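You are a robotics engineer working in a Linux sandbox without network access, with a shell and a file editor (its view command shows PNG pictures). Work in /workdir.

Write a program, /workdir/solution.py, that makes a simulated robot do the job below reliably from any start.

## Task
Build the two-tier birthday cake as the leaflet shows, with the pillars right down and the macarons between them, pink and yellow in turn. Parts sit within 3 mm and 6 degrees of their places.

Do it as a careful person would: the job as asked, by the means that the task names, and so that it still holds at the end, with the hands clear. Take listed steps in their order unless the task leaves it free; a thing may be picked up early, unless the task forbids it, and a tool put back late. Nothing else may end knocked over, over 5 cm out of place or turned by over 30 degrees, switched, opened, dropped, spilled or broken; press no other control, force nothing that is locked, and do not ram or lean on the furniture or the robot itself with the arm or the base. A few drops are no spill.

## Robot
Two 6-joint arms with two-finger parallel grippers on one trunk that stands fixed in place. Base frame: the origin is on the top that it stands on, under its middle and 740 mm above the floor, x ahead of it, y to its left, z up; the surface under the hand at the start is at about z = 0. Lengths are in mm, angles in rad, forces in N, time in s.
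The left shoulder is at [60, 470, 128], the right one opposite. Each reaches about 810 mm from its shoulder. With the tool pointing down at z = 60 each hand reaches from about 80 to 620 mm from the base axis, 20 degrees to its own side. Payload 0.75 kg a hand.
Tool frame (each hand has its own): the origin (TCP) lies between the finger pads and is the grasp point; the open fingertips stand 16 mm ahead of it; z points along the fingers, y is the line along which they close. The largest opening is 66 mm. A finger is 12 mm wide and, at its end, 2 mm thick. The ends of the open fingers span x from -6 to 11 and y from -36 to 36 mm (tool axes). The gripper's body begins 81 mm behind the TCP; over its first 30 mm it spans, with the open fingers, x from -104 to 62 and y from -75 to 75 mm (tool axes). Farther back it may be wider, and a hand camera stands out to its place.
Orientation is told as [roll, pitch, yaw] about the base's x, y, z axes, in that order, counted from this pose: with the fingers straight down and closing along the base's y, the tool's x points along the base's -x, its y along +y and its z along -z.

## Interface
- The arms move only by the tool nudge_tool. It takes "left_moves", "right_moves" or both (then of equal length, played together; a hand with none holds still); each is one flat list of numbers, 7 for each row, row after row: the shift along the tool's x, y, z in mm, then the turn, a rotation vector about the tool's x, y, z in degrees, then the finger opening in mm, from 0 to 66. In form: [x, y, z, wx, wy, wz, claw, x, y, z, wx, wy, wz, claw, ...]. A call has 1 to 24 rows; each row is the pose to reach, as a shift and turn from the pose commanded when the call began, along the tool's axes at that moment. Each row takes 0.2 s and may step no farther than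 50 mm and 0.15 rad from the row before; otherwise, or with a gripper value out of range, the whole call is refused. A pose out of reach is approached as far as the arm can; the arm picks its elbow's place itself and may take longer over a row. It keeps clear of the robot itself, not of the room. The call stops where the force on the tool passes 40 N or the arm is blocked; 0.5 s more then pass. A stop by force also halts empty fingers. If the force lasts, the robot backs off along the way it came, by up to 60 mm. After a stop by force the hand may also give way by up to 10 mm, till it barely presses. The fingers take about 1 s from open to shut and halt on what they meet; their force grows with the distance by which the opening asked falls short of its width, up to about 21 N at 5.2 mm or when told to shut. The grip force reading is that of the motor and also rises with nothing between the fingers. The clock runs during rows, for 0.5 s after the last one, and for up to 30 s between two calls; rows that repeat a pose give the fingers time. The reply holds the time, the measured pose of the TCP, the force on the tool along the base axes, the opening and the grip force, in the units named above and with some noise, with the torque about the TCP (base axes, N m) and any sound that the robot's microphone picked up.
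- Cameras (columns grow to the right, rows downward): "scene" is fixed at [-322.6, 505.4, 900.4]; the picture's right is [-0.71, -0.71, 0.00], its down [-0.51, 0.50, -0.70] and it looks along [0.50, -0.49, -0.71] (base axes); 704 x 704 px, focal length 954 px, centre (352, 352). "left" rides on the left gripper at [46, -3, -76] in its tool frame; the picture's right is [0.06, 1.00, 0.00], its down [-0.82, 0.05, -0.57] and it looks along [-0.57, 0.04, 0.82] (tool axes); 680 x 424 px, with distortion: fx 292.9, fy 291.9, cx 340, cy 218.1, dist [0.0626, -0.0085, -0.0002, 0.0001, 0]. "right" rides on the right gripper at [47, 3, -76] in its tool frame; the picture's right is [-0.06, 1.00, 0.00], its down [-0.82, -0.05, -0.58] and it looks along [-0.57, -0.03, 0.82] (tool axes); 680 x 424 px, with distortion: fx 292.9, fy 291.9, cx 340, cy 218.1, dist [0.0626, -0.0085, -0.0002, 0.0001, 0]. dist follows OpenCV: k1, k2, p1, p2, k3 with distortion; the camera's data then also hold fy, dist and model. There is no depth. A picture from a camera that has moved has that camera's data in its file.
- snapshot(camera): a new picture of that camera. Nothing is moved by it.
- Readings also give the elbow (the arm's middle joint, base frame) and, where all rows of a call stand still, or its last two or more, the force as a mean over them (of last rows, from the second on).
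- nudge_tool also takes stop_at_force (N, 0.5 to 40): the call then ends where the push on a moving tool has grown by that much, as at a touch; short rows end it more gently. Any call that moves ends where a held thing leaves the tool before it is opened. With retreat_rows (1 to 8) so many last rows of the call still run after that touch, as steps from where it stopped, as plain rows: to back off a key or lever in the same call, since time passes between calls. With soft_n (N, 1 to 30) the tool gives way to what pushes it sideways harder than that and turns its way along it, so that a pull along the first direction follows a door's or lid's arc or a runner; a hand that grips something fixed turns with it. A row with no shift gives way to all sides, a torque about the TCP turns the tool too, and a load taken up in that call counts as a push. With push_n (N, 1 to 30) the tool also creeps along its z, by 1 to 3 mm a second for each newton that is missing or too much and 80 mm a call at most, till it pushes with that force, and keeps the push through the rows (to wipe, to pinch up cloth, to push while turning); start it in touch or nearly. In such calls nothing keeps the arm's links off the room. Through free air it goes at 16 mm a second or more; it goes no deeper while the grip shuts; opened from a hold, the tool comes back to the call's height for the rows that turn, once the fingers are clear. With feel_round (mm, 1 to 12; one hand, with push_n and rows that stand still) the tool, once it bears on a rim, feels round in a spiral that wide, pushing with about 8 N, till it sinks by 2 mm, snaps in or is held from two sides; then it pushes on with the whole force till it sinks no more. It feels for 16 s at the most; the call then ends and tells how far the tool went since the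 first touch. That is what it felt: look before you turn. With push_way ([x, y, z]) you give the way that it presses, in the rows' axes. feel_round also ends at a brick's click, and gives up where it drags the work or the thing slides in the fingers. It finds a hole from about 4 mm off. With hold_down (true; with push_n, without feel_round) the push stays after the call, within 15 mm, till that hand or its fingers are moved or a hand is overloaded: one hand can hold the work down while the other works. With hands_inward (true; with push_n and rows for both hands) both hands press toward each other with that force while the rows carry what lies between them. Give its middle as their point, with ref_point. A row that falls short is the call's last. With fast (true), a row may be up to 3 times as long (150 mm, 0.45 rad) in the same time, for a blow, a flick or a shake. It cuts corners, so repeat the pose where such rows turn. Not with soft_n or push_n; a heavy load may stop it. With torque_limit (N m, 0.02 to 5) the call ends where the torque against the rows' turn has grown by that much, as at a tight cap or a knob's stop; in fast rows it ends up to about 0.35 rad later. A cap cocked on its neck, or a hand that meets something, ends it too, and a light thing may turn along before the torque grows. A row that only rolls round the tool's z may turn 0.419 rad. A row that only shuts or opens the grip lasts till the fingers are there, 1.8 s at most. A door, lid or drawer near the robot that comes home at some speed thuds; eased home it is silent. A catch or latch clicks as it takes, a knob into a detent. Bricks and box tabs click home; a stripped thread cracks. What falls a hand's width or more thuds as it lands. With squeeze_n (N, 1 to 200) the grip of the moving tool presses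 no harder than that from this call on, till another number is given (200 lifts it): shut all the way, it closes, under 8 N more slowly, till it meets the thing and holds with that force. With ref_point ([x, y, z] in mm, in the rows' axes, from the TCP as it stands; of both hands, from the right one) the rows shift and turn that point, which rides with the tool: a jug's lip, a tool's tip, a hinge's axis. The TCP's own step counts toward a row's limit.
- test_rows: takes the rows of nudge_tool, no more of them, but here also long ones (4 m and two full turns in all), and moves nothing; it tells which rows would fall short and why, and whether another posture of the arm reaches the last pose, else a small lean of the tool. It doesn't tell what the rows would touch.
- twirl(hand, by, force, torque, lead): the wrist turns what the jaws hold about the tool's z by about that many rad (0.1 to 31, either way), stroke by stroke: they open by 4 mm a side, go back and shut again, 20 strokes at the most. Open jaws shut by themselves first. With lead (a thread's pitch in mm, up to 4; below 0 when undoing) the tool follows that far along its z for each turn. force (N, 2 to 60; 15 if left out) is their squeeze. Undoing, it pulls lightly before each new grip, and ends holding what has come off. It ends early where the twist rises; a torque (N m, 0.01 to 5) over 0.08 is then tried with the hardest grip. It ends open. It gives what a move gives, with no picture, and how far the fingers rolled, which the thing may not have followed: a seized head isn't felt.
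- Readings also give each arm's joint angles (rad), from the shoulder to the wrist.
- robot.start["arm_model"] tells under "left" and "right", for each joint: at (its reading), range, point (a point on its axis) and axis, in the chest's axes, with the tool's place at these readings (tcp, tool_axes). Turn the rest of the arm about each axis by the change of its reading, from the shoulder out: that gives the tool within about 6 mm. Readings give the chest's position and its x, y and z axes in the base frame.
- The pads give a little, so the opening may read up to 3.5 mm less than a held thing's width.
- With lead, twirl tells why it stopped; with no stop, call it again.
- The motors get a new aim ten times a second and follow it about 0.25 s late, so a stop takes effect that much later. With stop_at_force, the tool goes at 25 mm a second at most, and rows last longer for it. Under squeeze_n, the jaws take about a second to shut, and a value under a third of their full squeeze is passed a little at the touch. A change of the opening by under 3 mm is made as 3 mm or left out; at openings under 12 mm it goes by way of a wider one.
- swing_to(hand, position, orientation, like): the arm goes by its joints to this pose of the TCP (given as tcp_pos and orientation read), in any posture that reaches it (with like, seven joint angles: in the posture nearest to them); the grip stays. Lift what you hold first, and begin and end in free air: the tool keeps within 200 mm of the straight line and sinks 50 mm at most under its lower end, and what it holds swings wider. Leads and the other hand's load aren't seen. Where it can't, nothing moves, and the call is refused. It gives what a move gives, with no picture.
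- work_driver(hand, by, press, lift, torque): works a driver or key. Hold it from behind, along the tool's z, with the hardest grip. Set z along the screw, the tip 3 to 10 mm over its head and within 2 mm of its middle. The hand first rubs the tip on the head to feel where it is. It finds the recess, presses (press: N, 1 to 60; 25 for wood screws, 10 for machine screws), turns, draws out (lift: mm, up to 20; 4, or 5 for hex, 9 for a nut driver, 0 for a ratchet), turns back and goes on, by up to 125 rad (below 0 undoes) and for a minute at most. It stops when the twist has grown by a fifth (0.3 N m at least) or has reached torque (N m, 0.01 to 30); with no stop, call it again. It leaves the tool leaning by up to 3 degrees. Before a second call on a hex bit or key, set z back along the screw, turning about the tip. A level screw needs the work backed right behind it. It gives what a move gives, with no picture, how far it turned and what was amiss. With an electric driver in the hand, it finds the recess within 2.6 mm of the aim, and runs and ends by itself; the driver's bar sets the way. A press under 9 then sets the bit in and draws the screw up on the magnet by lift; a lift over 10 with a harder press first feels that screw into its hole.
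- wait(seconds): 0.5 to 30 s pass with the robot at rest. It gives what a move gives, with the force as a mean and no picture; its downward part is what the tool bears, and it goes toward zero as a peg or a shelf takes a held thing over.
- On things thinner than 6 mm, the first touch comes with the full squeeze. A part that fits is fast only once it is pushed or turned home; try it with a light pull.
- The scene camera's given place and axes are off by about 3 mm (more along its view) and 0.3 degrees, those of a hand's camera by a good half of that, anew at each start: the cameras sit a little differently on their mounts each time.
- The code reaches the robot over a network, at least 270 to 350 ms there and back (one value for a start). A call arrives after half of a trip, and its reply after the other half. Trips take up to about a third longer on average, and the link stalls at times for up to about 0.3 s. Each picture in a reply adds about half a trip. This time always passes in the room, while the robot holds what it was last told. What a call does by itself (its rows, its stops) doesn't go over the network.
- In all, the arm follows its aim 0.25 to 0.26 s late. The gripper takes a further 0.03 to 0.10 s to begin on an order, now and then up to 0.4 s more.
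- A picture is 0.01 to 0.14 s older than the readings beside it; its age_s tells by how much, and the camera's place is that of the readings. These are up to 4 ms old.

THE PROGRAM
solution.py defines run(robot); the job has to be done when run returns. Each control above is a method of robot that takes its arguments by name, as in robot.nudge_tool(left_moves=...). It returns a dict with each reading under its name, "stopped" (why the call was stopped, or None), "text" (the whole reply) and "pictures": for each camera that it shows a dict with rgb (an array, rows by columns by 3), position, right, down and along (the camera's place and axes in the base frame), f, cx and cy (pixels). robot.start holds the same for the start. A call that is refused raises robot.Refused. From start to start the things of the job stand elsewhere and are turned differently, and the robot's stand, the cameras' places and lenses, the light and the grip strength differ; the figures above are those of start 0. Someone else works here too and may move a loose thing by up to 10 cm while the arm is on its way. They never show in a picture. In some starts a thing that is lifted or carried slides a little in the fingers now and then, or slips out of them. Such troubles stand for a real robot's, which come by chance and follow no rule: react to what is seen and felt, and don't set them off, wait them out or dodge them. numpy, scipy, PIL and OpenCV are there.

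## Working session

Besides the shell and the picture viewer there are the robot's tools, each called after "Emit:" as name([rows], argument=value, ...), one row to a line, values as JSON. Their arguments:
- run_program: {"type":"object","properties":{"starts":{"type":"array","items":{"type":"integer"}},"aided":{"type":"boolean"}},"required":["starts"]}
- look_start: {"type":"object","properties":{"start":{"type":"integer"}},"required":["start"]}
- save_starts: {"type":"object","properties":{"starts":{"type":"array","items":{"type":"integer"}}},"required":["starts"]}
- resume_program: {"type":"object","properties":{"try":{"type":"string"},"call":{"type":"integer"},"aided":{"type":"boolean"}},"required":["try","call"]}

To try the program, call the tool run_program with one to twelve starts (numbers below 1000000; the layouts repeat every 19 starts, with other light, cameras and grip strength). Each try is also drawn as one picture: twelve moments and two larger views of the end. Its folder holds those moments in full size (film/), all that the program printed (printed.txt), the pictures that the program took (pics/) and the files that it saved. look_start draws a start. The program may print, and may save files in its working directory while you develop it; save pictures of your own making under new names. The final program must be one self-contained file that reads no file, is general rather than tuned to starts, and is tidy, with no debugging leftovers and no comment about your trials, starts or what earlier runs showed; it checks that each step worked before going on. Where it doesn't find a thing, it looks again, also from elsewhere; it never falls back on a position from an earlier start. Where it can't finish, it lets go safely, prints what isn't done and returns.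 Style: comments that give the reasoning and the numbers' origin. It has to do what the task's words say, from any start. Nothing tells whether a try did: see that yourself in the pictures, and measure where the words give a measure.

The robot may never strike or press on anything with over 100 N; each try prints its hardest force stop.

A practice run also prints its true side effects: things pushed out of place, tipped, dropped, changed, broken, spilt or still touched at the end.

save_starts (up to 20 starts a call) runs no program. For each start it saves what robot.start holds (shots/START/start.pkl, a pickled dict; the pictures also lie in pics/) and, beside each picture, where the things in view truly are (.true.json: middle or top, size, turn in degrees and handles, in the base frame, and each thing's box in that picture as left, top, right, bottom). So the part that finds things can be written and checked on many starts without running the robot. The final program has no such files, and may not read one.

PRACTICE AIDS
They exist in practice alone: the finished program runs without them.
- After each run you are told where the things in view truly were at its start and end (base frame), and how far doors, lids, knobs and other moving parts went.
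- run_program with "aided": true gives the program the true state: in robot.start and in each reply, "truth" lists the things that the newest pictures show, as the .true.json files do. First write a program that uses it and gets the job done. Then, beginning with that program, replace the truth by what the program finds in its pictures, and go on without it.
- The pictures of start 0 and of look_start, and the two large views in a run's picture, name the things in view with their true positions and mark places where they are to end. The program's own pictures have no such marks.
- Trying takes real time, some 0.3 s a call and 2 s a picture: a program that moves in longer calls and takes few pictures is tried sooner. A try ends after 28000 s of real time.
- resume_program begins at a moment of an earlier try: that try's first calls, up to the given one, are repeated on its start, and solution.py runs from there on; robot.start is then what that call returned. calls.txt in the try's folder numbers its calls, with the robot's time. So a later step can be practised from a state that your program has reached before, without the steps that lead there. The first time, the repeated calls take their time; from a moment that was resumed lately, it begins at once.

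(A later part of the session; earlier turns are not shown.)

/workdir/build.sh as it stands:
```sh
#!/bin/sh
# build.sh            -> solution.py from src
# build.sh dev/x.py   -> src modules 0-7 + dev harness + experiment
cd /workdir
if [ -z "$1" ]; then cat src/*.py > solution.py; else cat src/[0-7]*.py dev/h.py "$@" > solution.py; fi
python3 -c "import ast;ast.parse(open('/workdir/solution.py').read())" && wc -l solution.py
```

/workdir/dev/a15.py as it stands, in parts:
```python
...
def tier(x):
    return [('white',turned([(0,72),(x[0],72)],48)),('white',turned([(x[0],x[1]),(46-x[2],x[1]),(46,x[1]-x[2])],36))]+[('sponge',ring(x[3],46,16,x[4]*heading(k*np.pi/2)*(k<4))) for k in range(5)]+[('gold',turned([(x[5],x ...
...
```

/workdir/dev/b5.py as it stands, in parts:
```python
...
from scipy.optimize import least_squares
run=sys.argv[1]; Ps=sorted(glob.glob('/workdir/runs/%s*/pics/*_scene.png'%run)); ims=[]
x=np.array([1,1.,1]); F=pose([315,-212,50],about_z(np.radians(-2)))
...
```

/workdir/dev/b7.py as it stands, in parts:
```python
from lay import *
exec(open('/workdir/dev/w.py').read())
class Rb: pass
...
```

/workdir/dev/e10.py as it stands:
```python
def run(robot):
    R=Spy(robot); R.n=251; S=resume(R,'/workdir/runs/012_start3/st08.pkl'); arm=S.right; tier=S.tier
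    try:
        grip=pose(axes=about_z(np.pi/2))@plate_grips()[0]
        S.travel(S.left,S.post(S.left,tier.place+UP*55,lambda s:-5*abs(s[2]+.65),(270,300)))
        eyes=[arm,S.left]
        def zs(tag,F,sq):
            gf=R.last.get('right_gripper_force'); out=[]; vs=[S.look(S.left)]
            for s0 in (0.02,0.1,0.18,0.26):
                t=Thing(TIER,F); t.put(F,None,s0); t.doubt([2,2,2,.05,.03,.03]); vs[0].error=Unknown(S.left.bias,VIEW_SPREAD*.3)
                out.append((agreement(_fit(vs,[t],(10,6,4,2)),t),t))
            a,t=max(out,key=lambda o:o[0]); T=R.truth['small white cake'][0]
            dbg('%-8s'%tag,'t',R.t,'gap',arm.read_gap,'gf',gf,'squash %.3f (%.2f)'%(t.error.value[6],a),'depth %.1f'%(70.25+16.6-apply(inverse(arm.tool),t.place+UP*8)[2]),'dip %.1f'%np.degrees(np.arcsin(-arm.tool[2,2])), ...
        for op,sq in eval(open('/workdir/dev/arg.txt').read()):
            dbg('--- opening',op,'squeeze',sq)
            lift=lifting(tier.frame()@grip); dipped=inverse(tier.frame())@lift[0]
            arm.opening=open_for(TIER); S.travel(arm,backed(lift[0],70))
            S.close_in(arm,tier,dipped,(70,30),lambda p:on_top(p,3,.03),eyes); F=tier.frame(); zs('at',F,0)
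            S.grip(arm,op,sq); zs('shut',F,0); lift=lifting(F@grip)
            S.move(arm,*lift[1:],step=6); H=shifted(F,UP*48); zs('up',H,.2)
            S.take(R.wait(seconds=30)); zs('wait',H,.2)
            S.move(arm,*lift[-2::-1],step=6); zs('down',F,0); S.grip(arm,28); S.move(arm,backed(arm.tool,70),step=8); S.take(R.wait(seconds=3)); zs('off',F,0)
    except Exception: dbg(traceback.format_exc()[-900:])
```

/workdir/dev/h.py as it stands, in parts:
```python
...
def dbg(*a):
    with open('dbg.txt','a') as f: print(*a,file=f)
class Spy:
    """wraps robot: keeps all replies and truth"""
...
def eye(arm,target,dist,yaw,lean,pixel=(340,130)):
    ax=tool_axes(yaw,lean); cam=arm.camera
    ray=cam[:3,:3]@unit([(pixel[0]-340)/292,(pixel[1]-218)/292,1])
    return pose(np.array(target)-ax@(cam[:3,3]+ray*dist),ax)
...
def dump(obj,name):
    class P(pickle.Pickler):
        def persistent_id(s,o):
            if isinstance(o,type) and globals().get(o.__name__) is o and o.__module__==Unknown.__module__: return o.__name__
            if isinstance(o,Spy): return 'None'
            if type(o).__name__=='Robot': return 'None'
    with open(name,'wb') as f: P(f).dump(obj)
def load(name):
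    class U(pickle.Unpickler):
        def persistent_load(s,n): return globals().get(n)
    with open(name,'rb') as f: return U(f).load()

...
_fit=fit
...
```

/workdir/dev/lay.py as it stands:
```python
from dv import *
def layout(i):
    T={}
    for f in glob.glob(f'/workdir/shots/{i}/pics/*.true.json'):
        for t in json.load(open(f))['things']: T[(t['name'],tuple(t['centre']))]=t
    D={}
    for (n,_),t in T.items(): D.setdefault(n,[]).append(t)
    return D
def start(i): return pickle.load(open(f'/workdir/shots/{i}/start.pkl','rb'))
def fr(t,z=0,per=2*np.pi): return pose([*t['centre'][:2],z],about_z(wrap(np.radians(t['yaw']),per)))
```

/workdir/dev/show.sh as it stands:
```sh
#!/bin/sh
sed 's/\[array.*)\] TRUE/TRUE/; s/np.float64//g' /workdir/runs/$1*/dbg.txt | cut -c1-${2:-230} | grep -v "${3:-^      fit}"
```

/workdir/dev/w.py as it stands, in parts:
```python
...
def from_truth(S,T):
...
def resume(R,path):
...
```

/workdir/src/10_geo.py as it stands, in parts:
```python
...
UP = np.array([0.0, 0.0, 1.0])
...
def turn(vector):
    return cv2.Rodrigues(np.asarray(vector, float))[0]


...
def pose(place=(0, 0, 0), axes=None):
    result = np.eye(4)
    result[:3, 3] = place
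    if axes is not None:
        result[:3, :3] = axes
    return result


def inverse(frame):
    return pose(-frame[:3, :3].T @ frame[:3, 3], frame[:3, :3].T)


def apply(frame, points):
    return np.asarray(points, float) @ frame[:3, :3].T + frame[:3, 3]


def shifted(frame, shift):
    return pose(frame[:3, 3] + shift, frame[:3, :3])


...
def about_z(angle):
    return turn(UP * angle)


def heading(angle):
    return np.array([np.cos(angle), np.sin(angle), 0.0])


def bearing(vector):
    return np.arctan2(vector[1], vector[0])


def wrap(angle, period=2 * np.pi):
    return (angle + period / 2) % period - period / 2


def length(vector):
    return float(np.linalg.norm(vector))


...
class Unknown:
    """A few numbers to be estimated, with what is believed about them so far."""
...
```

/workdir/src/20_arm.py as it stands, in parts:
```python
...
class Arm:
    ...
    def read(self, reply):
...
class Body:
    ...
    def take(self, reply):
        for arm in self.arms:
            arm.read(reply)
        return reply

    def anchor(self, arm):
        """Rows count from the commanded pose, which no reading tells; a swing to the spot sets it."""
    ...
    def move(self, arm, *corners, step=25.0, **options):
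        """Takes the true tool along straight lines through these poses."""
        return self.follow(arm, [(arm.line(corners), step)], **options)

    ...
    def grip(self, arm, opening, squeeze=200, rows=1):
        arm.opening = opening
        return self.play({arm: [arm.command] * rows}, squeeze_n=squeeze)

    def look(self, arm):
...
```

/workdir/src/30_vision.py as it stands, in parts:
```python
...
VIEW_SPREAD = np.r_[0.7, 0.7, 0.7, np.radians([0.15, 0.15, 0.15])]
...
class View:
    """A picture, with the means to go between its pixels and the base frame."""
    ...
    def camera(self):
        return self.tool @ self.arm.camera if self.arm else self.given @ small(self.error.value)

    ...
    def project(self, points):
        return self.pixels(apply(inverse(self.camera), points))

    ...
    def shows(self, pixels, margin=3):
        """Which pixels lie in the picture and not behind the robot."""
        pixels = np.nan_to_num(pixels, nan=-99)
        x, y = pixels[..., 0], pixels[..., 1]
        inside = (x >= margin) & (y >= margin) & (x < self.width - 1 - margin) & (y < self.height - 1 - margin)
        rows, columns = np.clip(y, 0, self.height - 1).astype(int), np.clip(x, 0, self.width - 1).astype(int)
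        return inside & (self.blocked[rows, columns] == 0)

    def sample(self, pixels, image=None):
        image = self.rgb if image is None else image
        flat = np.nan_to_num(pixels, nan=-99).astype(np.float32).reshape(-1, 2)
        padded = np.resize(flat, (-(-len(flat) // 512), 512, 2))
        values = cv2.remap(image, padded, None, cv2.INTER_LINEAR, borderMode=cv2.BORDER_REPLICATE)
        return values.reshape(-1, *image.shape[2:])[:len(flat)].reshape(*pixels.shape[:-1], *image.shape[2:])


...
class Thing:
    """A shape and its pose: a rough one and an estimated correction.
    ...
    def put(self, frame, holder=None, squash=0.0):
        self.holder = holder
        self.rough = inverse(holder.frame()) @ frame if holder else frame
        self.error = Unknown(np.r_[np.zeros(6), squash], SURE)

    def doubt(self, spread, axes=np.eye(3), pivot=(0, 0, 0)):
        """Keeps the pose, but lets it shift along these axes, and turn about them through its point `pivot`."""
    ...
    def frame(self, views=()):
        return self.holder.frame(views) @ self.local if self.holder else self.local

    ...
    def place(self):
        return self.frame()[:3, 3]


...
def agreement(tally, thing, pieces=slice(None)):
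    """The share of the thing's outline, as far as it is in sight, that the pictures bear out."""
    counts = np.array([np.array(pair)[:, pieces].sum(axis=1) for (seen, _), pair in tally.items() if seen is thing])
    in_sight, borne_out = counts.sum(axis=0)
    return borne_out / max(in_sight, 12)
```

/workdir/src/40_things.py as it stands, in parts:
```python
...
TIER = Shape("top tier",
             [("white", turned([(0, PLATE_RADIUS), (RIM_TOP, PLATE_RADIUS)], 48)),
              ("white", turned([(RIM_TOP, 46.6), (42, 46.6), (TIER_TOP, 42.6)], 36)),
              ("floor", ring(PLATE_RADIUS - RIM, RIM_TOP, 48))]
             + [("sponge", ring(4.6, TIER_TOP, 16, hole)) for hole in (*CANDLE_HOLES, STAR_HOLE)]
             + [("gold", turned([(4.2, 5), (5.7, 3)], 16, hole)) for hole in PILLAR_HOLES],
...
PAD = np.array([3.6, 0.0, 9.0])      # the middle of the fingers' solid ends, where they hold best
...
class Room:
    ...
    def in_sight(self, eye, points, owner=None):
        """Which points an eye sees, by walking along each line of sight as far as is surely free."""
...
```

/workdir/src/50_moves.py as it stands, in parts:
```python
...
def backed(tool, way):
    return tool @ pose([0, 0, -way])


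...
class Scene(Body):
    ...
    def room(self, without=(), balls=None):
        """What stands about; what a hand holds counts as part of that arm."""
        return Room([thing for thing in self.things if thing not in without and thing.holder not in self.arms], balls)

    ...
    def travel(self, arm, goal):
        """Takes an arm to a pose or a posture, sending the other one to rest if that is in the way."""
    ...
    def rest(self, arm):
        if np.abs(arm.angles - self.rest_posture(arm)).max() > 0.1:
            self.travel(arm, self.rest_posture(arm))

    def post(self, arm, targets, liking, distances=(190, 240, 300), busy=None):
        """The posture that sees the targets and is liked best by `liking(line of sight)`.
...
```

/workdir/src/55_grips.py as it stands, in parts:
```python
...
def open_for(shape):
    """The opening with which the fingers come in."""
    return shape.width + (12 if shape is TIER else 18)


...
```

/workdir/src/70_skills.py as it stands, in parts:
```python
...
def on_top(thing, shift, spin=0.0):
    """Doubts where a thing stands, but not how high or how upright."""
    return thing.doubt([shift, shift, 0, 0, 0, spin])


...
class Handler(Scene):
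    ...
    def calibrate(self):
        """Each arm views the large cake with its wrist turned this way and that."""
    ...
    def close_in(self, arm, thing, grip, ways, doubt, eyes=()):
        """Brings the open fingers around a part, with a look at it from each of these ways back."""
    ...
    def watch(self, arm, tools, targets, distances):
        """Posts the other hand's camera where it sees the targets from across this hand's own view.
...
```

View /workdir/v/a.jpg

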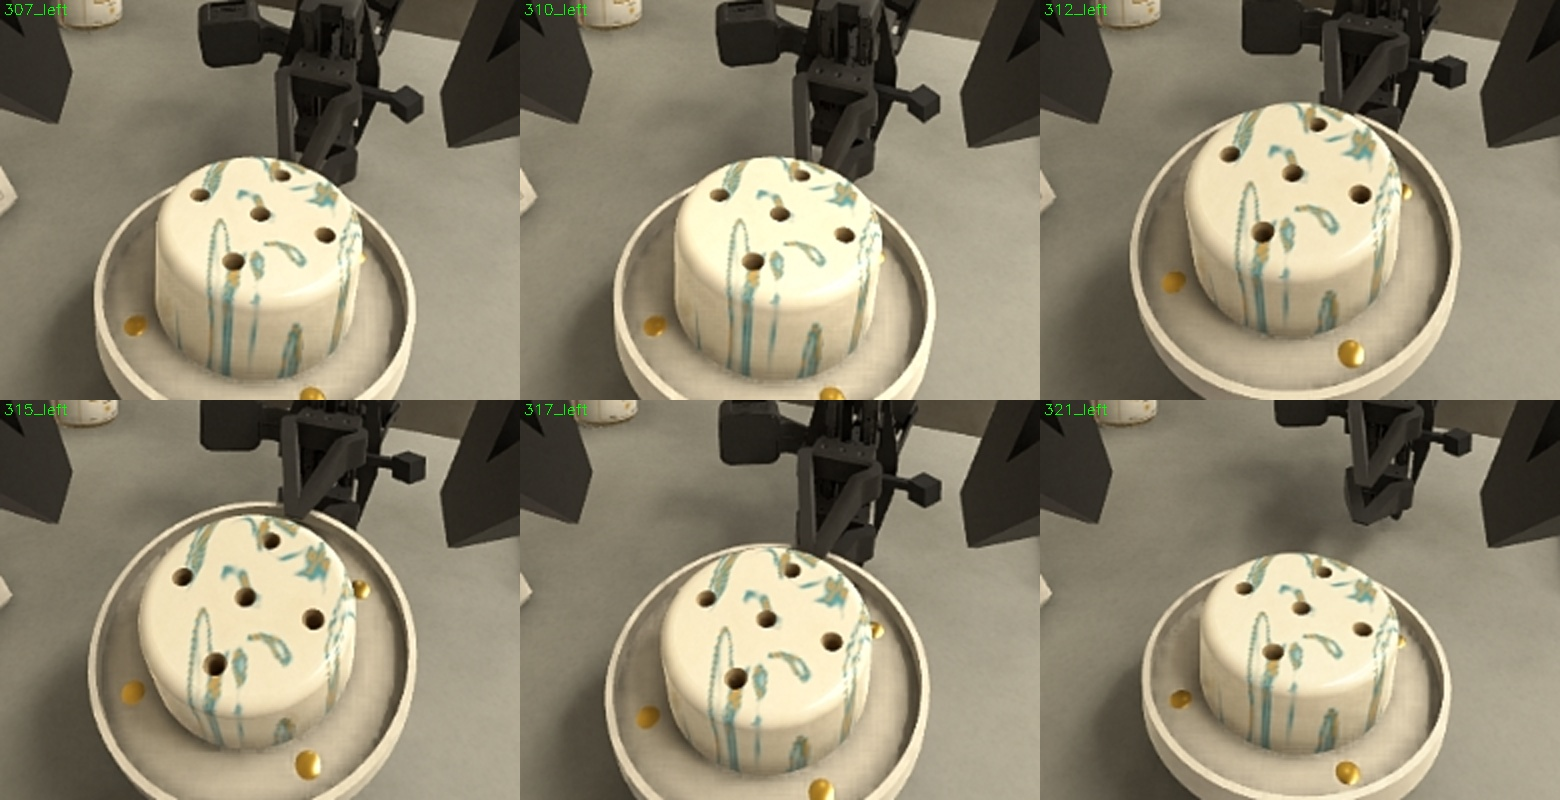

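```bash
cd /workdir; cat > dev/b8.py <<'EOF'
from lay import *
exec(open('/workdir/dev/w.py').read())
def pic(f):
    p=json.load(open(f[:-4]+'.json')); p['rgb']=cv2.imread(f)[...,::-1]; return p
S=resume(None,'/workdir/runs/012_start3/st08.pkl')
import re
for run,skip in eval(sys.argv[1]):
    d=glob.glob('/workdir/runs/%s*'%run)[0]
    L=[l for l in open(d+'/dbg.txt') if ' tilt ' in l and 'gap' in l]
    fs=[f for k,f in enumerate(sorted(glob.glob(d+'/pics/*_left.png'))) if k not in skip]
    for l,f in zip(L,fs):
        c=np.array(eval(re.search(r'\[\d+\.0, -\d+\.0, \d+\.0\]',l).group(0))); tl=float(re.search(r'tilt (\d+)',l).group(1))
        A=turn([-np.radians(tl),0,0])@S.tier.frame()[:3,:3]; F=pose(c+[3,1,0]-A[:,2]*19,A); out=[]
        v=View(pic(f),S.left.gain,S.left)
        for s0 in (0.02,0.1,0.18,0.26,.34):
            t=Thing(TIER,F); t.put(F,None,s0); t.doubt([2,2,2,.02,.02,.03]); v.error=Unknown(np.zeros(6),VIEW_SPREAD*.3)
            out.append((agreement(_fit([v],[t],(8,5,3,2)),t),t))
        a,t=max(out,key=lambda o:o[0])
        print(run,f[-12:-9],l[:10],re.search(r'gap [\d.]+',l).group(0),re.search(r'(gf |force: )[\d.]+',l).group(0),'tilt',tl,'squash %.3f (%.2f)'%(t.error.value[6],a))
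EOF
cd dev; python3 b8.py "(('023',(0,1,2)),('020',(0,1,2,15,16)))"
```

```text
Traceback (most recent call last):
  File "/workdir/dev/b8.py", line 17, in <module>
    out.append((agreement(_fit([v],[t],(8,5,3,2)),t),t))
                          ^^^^
NameError: name '_fit' is not defined. Did you mean: 'fit'?
```

```bash
cd /workdir/dev; sed -i 's/_fit(/fit(/' b8.py; python3 b8.py "(('023',(0,1,2)),('020',(0,1,2,15,16)))"
```

```text
023 307 at       t gap 27.8 gf 0.1 tilt 0.0 squash -0.003 (0.83)
023 310 shut     t gap 15.0 gf 0.6 tilt 0.0 squash -0.000 (0.83)
023 312 up       t gap 16.5 gf 5.0 tilt 13.0 squash 0.040 (0.86)
023 315 wait     t gap 16.8 gf 6.8 tilt 21.0 squash 0.187 (0.91)
023 317 down     t gap 14.2 gf 0.6 tilt 11.0 squash 0.169 (0.85)
023 321 off      t gap 28.2 gf 0.1 tilt 0.0 squash 0.166 (0.85)
020 311 at n 265 t gap 27.8 force: 0.1 tilt 0.0 squash 0.001 (0.75)
020 315 open up8 n gap 21.0 force: 0.2 tilt 1.0 squash 0.001 (0.77)
020 319 open up14  gap 21.0 force: 0.4 tilt 5.0 squash 0.002 (0.77)
020 323 open up16  gap 21.0 force: 0.1 tilt 6.0 squash 0.003 (0.77)
020 327 shut n 281 gap 12.5 force: 2.6 tilt 8.0 squash 0.110 (0.79)
020 331 up22 n 285 gap 13.0 force: 4.7 tilt 12.0 squash 0.135 (0.81)
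020 335 up35 n 289 gap 14.8 force: 5.5 tilt 13.0 squash 0.151 (0.81)
020 339   wait n 2 gap 14.8 force: 5.4 tilt 13.0 squash 0.153 (0.81)
020 342   wait n 2 gap 14.8 force: 5.2 tilt 13.0 squash 0.157 (0.80)
020 348 down n 302 gap 12.2 force: 2.3 tilt 0.0 squash 0.001 (0.75)
020 351 open n 305 gap 28.2 force: 0.0 tilt 0.0 squash 0.003 (0.76)
020 355 off n 309  gap 28.2 force: 0.0 tilt 0.0 squash 0.002 (0.75)
020 365 at n 319 t gap 28.2 force: 0.0 tilt 0.0 squash 0.004 (0.75)
020 369 open up8 n gap 21.5 force: 0.0 tilt 2.0 squash 0.005 (0.77)
020 373 open up14  gap 21.5 force: 0.9 tilt 5.0 squash 0.005 (0.77)
020 377 open up16  gap 21.5 force: 0.4 tilt 7.0 squash 0.005 (0.77)
020 381 shut n 335 gap 12.8 force: 4.0 tilt 9.0 squash 0.140 (0.81)
020 385 up22 n 339 gap 12.5 force: 6.6 tilt 13.0 squash 0.175 (0.81)
020 389 up35 n 343 gap 13.0 force: 7.5 tilt 9.0 squash 0.177 (0.80)
020 393   wait n 3 gap 13.0 force: 7.3 tilt 9.0 squash 0.180 (0.78)
020 396   wait n 3 gap 13.0 force: 7.7 tilt 9.0 squash 0.180 (0.78)
020 402 down n 356 gap 11.8 force: 2.7 tilt 8.0 squash 0.206 (0.46)
020 405 open n 359 gap 27.8 force: 0.5 tilt 6.0 squash 0.008 (0.79)
020 409 off n 363  gap 27.8 force: 0.0 tilt 0.0 squash 0.006 (0.75)
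```

```bash
cd /workdir; cat > dev/e10.py <<'EOF'
def run(robot):
    R=Spy(robot); R.n=251; S=resume(R,'/workdir/runs/012_start3/st08.pkl'); arm=S.right; tier=S.tier
    try:
        S.travel(S.left,S.post(S.left,tier.place+UP*60,lambda s:-5*abs(s[2]+.55),(270,300)))
        eyes=[arm,S.left]
        def zs(tag):
            gf=R.last.get('right_gripper_force'); st=R.last.get('stopped'); out=[]; v=S.look(S.left); T=R.truth['small white cake'][0]
            A=turn(np.cross(UP,heading(way))*np.radians(T['tilt']))@about_z(wrap(np.radians(T['yaw']),np.pi/2)); F=pose(np.array(T['centre'])+[3,1,0]-A[:,2]*19,A)
            for s0 in (0.02,0.1,0.18,0.26,.34):
                t=Thing(TIER,F); t.put(F,None,s0); t.doubt([2,2,2,.03,.03,.03]); v.error=Unknown(S.left.bias,VIEW_SPREAD*.3)
                out.append((agreement(_fit([v],[t],(8,5,3,2)),t),t))
            a,t=max(out,key=lambda o:o[0]); tip=apply(inverse(t.frame())@arm.tool,[3.6,0,16.6])
            dbg('%-8s'%tag,'t',R.t,'gap',arm.read_gap,'gf',gf,'squash %.3f (%.2f)'%(t.error.value[6],a),'tip r %.1f z %.1f'%(length(tip[:2]),tip[2]),'dip %.1f'%np.degrees(np.arcsin(-arm.tool[2,2])),T['centre'],'tilt %.1f'%np.degrees(np.arcsin(t.frame()[:3,2]@heading(way))),'F',arm.force,st or '')
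        def tool(F,rise,dip,depth):
            h=heading(way); z=h*np.cos(dip)-UP*np.sin(dip); y=roll*(h*np.sin(dip)+UP*np.cos(dip)); ax=np.transpose([np.cross(y,z),y,z])
            return F@pose(-h*70.25+UP*(7.75+rise)-ax@[PAD[0],0,16.6-depth],ax)
        for way,roll,depth,sq,stages,hold in eval(open('/workdir/dev/arg.txt').read()):
            dbg('---',way,roll,depth,sq); way=np.radians(way); stages=[(r,np.radians(d)) for r,d in stages]
            dipped=tool(np.eye(4),*stages[0],depth)
            arm.opening=open_for(TIER); S.travel(arm,backed(tier.frame()@dipped,70))
            S.close_in(arm,tier,dipped,(70,30),lambda p:on_top(p,5,.05),eyes); F=tier.frame(); zs('at')
            S.grip(arm,0,sq); zs('shut')
            for st in stages[1:]: S.move(arm,tool(F,*st,depth),step=6); zs('up%d'%st[0])
            S.take(R.wait(seconds=hold)); zs('wait')
            S.move(arm,*[tool(F,*st,depth) for st in stages[-2::-1]],step=6); zs('down'); S.grip(arm,28); S.move(arm,backed(arm.tool,70),step=8); zs('off')
            T=R.truth['small white cake'][0]; tier.put(pose([T['centre'][0]+3,T['centre'][1]+1,50],about_z(wrap(np.radians(T['yaw']),np.pi/2))))
    except Exception: dbg(traceback.format_exc()[-900:])
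EOF
A="((0,20),(6,17),(12,13),(18,9),(26,5),(40,0))"; echo "((-15,-1,16,3,$A,20),(-15,-1,16,5,$A,20))" > dev/arg.txt; ./build.sh dev/w.py dev/e10.py
```

```text
1698 solution.py
```

Emit:
resume_program(try="012_start3", call=251, aided=true)

```text
start 3: the program ran to its end; ended at 465 s after 34 calls; force stops 0; side effects: none; picture: runs/024_start3/film.png
truly, at the start (base frame, mm): large blue cake middle [328.0, 19.0, 35.0], turned -87.0 degrees; white cake pillar middle [191.0, 356.0, 59.0], turned -99.0 degrees; white cake pillar middle [184.0, 312.0, 59.0], turned -99.0 degrees; white cake pillar middle [176.0, 267.0, 59.0], turned -99.0 degrees; white cake pillar middle [169.0, 223.0, 59.0], turned -99.0 degrees; pink macaron middle [94.0, -97.0, 11.0], turned -152.0 degrees; yellow macaron middle [136.0, -255.0, 11.0], turned -123.0 degrees; pink macaron middle [268.0, -364.0, 11.0], turned -86.0 degrees; yellow macaron middle [210.0, -200.0, 11.0], turned -115.0 degrees; small white cake middle [315.0, -212.0, 69.0], turned -92.0 degrees; red candle middle [290.0, 344.0, 45.0], turned -90.0 degrees; red candle middle [291.0, 304.0, 45.0], turned -90.0 degrees; red candle middle [291.0, 224.0, 45.0], turned -90.0 degrees; red candle middle [291.0, 184.0, 45.0], turned -90.0 degrees; gold star topper middle [433.0, 282.0, 6.0], turned -87.0 degrees; steel riser ring middle [315.0, -212.0, 25.0], turned -92.0 degrees
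truly, at the end (base frame, mm): large blue cake middle [328.0, 19.0, 35.0], turned -87.0 degrees; white cake pillar middle [369.0, -19.0, 67.0], turned -88.0 degrees; white cake pillar middle [290.0, -22.0, 67.0], turned -102.0 degrees; white cake pillar middle [365.0, 61.0, 67.0], turned -42.0 degrees; white cake pillar middle [286.0, 57.0, 67.0], turned -28.0 degrees; pink macaron middle [324.0, 90.0, 81.0], turned -144.0 degrees; yellow macaron middle [398.0, 24.0, 81.0], turned 4.0 degrees; pink macaron middle [334.0, -52.0, 81.0], turned -117.0 degrees; yellow macaron middle [258.0, 15.0, 81.0], turned -12.0 degrees; small white cake middle [318.0, -216.0, 72.0], turned -94.0 degrees; gold star topper middle [433.0, 282.0, 6.0], turned -87.0 degrees; steel riser ring middle [309.0, -206.0, 25.0], turned -92.0 degrees; cake leaflet middle [594.0, -55.0, 133.0], turned -89.0 degrees; candle block middle [291.0, 264.0, 13.0], turned -90.0 degrees
```

```bash
cd /workdir; dev/show.sh 024 230
```

```text
--- -15 -1 16 3
at       t 411.1 gap 27.8 gf 0.1 squash -0.001 (0.80) tip r 55.8 z 1.4 dip 20.1 [315.0, -212.0, 69.0] tilt -0.2 F [0.  0.7 1.6] 
shut     t 414.6 gap 10.8 gf 1.8 squash 0.125 (0.80) tip r 53.6 z 2.6 dip 19.7 [315.0, -212.0, 69.0] tilt -0.5 F [ 0.  -0.2  3.6] 
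up6      t 416.2 gap 11.2 gf 3.3 squash 0.092 (0.80) tip r 52.7 z 2.7 dip 19.4 [315.0, -212.0, 70.0] tilt 0.3 F [-0.1 -1.2  0.1] stopped in row 2 (right hand): the held thing left the tool; the commanded pose is now the measured o
up12     t 419.5 gap 11.5 gf 3.0 squash 0.102 (0.82) tip r 52.8 z 6.1 dip 13.6 [315.0, -213.0, 73.0] tilt 6.0 F [ 0.3 -2.2  0.1] 
up18     t 422.4 gap 11.8 gf 4.3 squash 0.132 (0.83) tip r 52.5 z 8.2 dip 9.2 [315.0, -212.0, 75.0] tilt 9.2 F [ 1.9 -2.1 -0.6] 
up26     t 425.1 gap 13.8 gf 5.7 squash 0.157 (0.85) tip r 53.6 z 8.9 dip 5.3 [315.0, -211.0, 77.0] tilt 13.7 F [ 0.7 -2.3 -1.7] 
up40     t 428.2 gap 18.5 gf 4.5 squash 0.129 (0.78) tip r 56.8 z 10.7 dip 0.1 [315.0, -211.0, 82.0] tilt 23.7 F [ 0.7 -2.3 -1.8] 
wait     t 449.7 gap 18.5 gf 4.9 squash 0.128 (0.78) tip r 57.1 z 10.6 dip -0.1 [315.0, -211.0, 82.0] tilt 24.0 F [ 0.7 -0.7 -1.9] 
down     t 455.0 gap 10.2 gf 4.8 squash 0.266 (0.68) tip r 53.4 z 3.9 dip 19.6 [313.0, -214.0, 73.0] tilt 1.7 F [-2.   1.2  4.2] 
off      t 460.9 gap 28.0 gf 0.0 squash 0.066 (0.84) tip r 125.0 z 15.3 dip 19.4 [318.0, -216.0, 72.0] tilt 4.8 F [ 0.7 -0.8 -1.3] 
--- -15 -1 16 5
Traceback (most recent call last):
  File "solution.py", line 1692, in run
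    S.close_in(arm,tier,dipped,(70,30),lambda p:on_top(p,5,.05),eyes); F=tier.frame(); zs('at')
    ~~~~~~~~~~^^^^^^^^^^^^^^^^^^^^^^^^^^^^^^^^^^^^^^^^^^^^^^^^^^^^^^^
  File "solution.py", line 1382, in close_in
    raise Trouble(f"the {thing.shape.name} is not where it was")
<run_path>.Trouble: the top tier is not where it was
```

```bash
cd /workdir
cat > dev/t2.py <<'EOF'
def gains(S):
    g=np.array([(x,y,0) for x in range(0,460,12) for y in range(-450,451,12)],float); room=S.room()
    for a in S.arms:
        S.rest(a); v=S.look(a); px=v.project(g); ok=v.shows(px)&room.in_sight(v.camera[:3,3],g+UP)
        a.gain=128/np.median(v.sample(px[ok],v.raw.astype(np.float32)),axis=0); dbg('table',a.side,128/a.gain,ok.sum())
def begin(R):
    S=Handler(R); from_truth(S,R.truth)
    for a in S.arms: S.anchor(a)
    gains(S); vs,ta=S.calibrate(); dbg('cake',S.cake.place,R.truth['large blue cake'][0]['centre'],agreement(ta,S.cake))
    S.shift=np.r_[(S.cake.place-R.truth['large blue cake'][0]['centre'])[:2],0]
    return S
def trials(R,S,args):
    arm=S.right; tier=S.tier; eyes=[arm,S.left]
    def zs(tag):
        gf=R.last.get('right_gripper_force'); st=R.last.get('stopped'); out=[]; v=S.look(S.left); T=R.truth['small white cake'][0]
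        A=turn(np.cross(UP,ahead)*np.radians(T['tilt']))@about_z(wrap(np.radians(T['yaw']),np.pi/2)); F=pose(np.array(T['centre'])+S.shift-A[:,2]*19,A)
        for s0 in (0.02,0.1,0.18,0.26,.34):
            t=Thing(TIER,F); t.put(F,None,s0); t.doubt([2,2,2,.03,.03,.03]); v.error=Unknown(S.left.bias,VIEW_SPREAD*.3)
            out.append((agreement(_fit([v],[t],(8,5,3,2)),t),t))
        a,t=max(out,key=lambda o:o[0]); tip=apply(inverse(t.frame())@arm.tool,[3.6,0,16.6]); tilt=np.arcsin(t.frame()[:3,2]@ahead)
        dbg('%-8s'%tag,'t',R.t,'gap',arm.read_gap,'gf',gf,'squash %.3f (%.2f)'%(t.error.value[6],a),'tip r %.1f z %.1f'%(length(tip[:2]),tip[2]),'dip %.1f'%np.degrees(np.arcsin(-arm.tool[2,2])),T['centre'],'tilt %.1f'%np.degrees(tilt),'Fz',arm.force[2],(st or '')[:60])
        return t
    def tool(F,rise,dip,depth,mid):
        dip=np.radians(dip); h=ahead; z=h*np.cos(dip)-UP*np.sin(dip); y=roll*(h*np.sin(dip)+UP*np.cos(dip)); ax=np.transpose([np.cross(y,z),y,z])
        return pose(F[:3,3]-h*70.25+UP*(mid+rise)-ax@[PAD[0],0,16.6-depth],ax)
    for roll,depth,mid,op,sq,stages,staged,hold in args:
        dbg('---',roll,depth,mid,op,sq,staged)
        F=tier.frame(); ahead=max((F[:3,:3]@heading(k*np.pi/2) for k in range(4)),key=lambda h:h[1]+.3*h[0])
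        first=tool(F,*stages[0],depth,mid); dipped=inverse(F)@first
        S.watch(arm,[backed(first,70),first,shifted(first,UP*50)],tier.place+UP*60,(260,300,340,400))
        arm.opening=op; S.travel(arm,backed(first,70))
        S.close_in(arm,tier,dipped,(70,30),lambda p:on_top(p,5,.05),eyes); F=tier.frame(); zs('at')
        S.grip(arm,0,sq); zs('shut'); tools=[tool(F,*st,depth,mid) for st in stages]
        if staged:
            for st,T in zip(stages[1:],tools[1:]): S.move(arm,T,step=6); t=zs('up%d'%st[0])
        else:
            for k in range(3):
                ok=S.move(arm,*[T for T in tools[1:] if T[2,3]>arm.tool[2,3]+1 or T is tools[-1]],step=6); t=zs('up')
                if ok: break
        S.take(R.wait(seconds=hold)); t=zs('wait')
        off=np.r_[(F[:3,3]-t.place)[:2],0]
        if t.place[2]<58: dbg('not lifted'); return
        for k in range(3):
            if S.move(arm,*[shifted(T,off) for T in tools[-2::-1] if T[2,3]<arm.tool[2,3]-1 or T is tools[0]],step=6): break
        zs('down'); S.grip(arm,op); S.move(arm,backed(arm.tool,70),step=8); t=zs('off')
        tier.put(pose([*t.place[:2],50],about_z(bearing(t.frame()[:3,0]))))
        if t.error.value[6]>.04 or t.frame()[2,2]<.998: return
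EOF
cat > dev/e11.py <<'EOF'
def run(robot):
    R=Spy(robot)
    try:
        S=begin(R); S.things=[t for t in S.things if t not in S.macarons]; dump(S,'cal.pkl'); dbg('CAL call',R.n)
        A=((0,20),(6,17),(12,13),(18,9),(26,5),(40,0))
        trials(R,S,[(1,16,7.75,28,5,A,0,15),(1,16,7.75,28,5,A,1,15)])
    except Exception: dbg(traceback.format_exc()[-900:])
EOF
./build.sh dev/w.py dev/t2.py dev/e11.py; cd dev; python3 - <<'EOF'
from lay import *
for i in range(19):
    L=layout(i); t=L['small white cake'][0]['centre']; print(i,t[:2],[m['centre'][:2] for k in L if 'macaron' in k for m in L[k]])
EOF
```

```text
1725 solution.py
0 [299.0, -274.0] [[67.0, -107.0], [261.0, -478.0], [204.0, -205.0], [214.0, -386.0]]
1 [356.0, -193.0] [[351.0, -106.0], [144.0, -273.0], [178.0, -178.0], [207.0, -266.0]]
2 [380.0, -386.0] [[260.0, -258.0], [197.0, -382.0], [357.0, -297.0], [281.0, -448.0]]
3 [315.0, -212.0] [[94.0, -97.0], [268.0, -364.0], [136.0, -255.0], [210.0, -200.0]]
4 [370.0, -272.0] [[137.0, -96.0], [381.0, -388.0], [203.0, -185.0], [270.0, -257.0]]
5 [277.0, -246.0] [[119.0, -168.0], [61.0, -297.0], [236.0, -153.0], [289.0, -360.0]]
6 [384.0, -292.0] [[164.0, -135.0], [303.0, -451.0], [301.0, -239.0], [172.0, -341.0]]
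7 [329.0, -174.0] [[146.0, -119.0], [260.0, -353.0], [210.0, -155.0], [146.0, -215.0]]
8 [329.0, -261.0] [[122.0, -129.0], [119.0, -348.0], [159.0, -238.0], [210.0, -335.0]]
9 [387.0, -197.0] [[169.0, -30.0], [208.0, -304.0], [221.0, -125.0], [346.0, -294.0]]
10 [373.0, -278.0] [[149.0, -114.0], [199.0, -311.0], [145.0, -225.0], [381.0, -389.0]]
11 [349.0, -235.0] [[152.0, -164.0], [331.0, -394.0], [222.0, -241.0], [234.0, -171.0]]
12 [390.0, -312.0] [[190.0, -224.0], [296.0, -384.0], [226.0, -297.0], [120.0, -315.0]]
13 [381.0, -314.0] [[150.0, -185.0], [181.0, -407.0], [265.0, -228.0], [171.0, -331.0]]
14 [253.0, -330.0] [[-1.0, -113.0], [139.0, -298.0], [219.0, -240.0], [62.0, -284.0]]
15 [384.0, -281.0] [[279.0, -179.0], [345.0, -386.0]]
16 [267.0, -289.0] [[47.0, -162.0], [192.0, -400.0], [119.0, -219.0], [183.0, -193.0]]
17 [437.0, -202.0] [[314.0, -134.0], [199.0, -305.0], [186.0, -135.0], [367.0, -302.0]]
18 [257.0, -250.0] [[140.0, -175.0], [238.0, -381.0], [59.0, -191.0], [134.0, -245.0]]
```

```bash
cd /workdir; ls; ls src dev; wc -l src/*.py
```

```text
build.sh
dev
pics
runs
shots
solution.py
src
start0
tab.py
v
v_list.txt
dev:
a1.py
a10.py
a11.py
a12.py
a13.py
a14.py
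a15.py
a16.py
a17.py
a18.py
a19.py
a2.py
a20.py
a3.py
a4.py
a5.py
a6.py
a7.py
a8.py
a9.py
ana.py
arg.txt
b1.py
b2.py
b3.py
b4.py
b5.py
b6.py
b7.py
b8.py
crop.py
dv.py
e1.py
e10.py
e11.py
e2.py
e3.py
e4.py
e5.py
e6.py
e7.py
e8.py
e9.py
fits.py
h.py
lay.py
mont.py
resume.txt
show.sh
sub.py
t0.py
t1.py
t2.py
w.py
xlib.py

src:
10_geo.py
20_arm.py
30_vision.py
40_things.py
50_moves.py
55_grips.py
70_skills.py
  114 src/10_geo.py
  297 src/20_arm.py
  325 src/30_vision.py
  219 src/40_things.py
  137 src/50_moves.py
  198 src/55_grips.py
  275 src/70_skills.py
 1565 total
```

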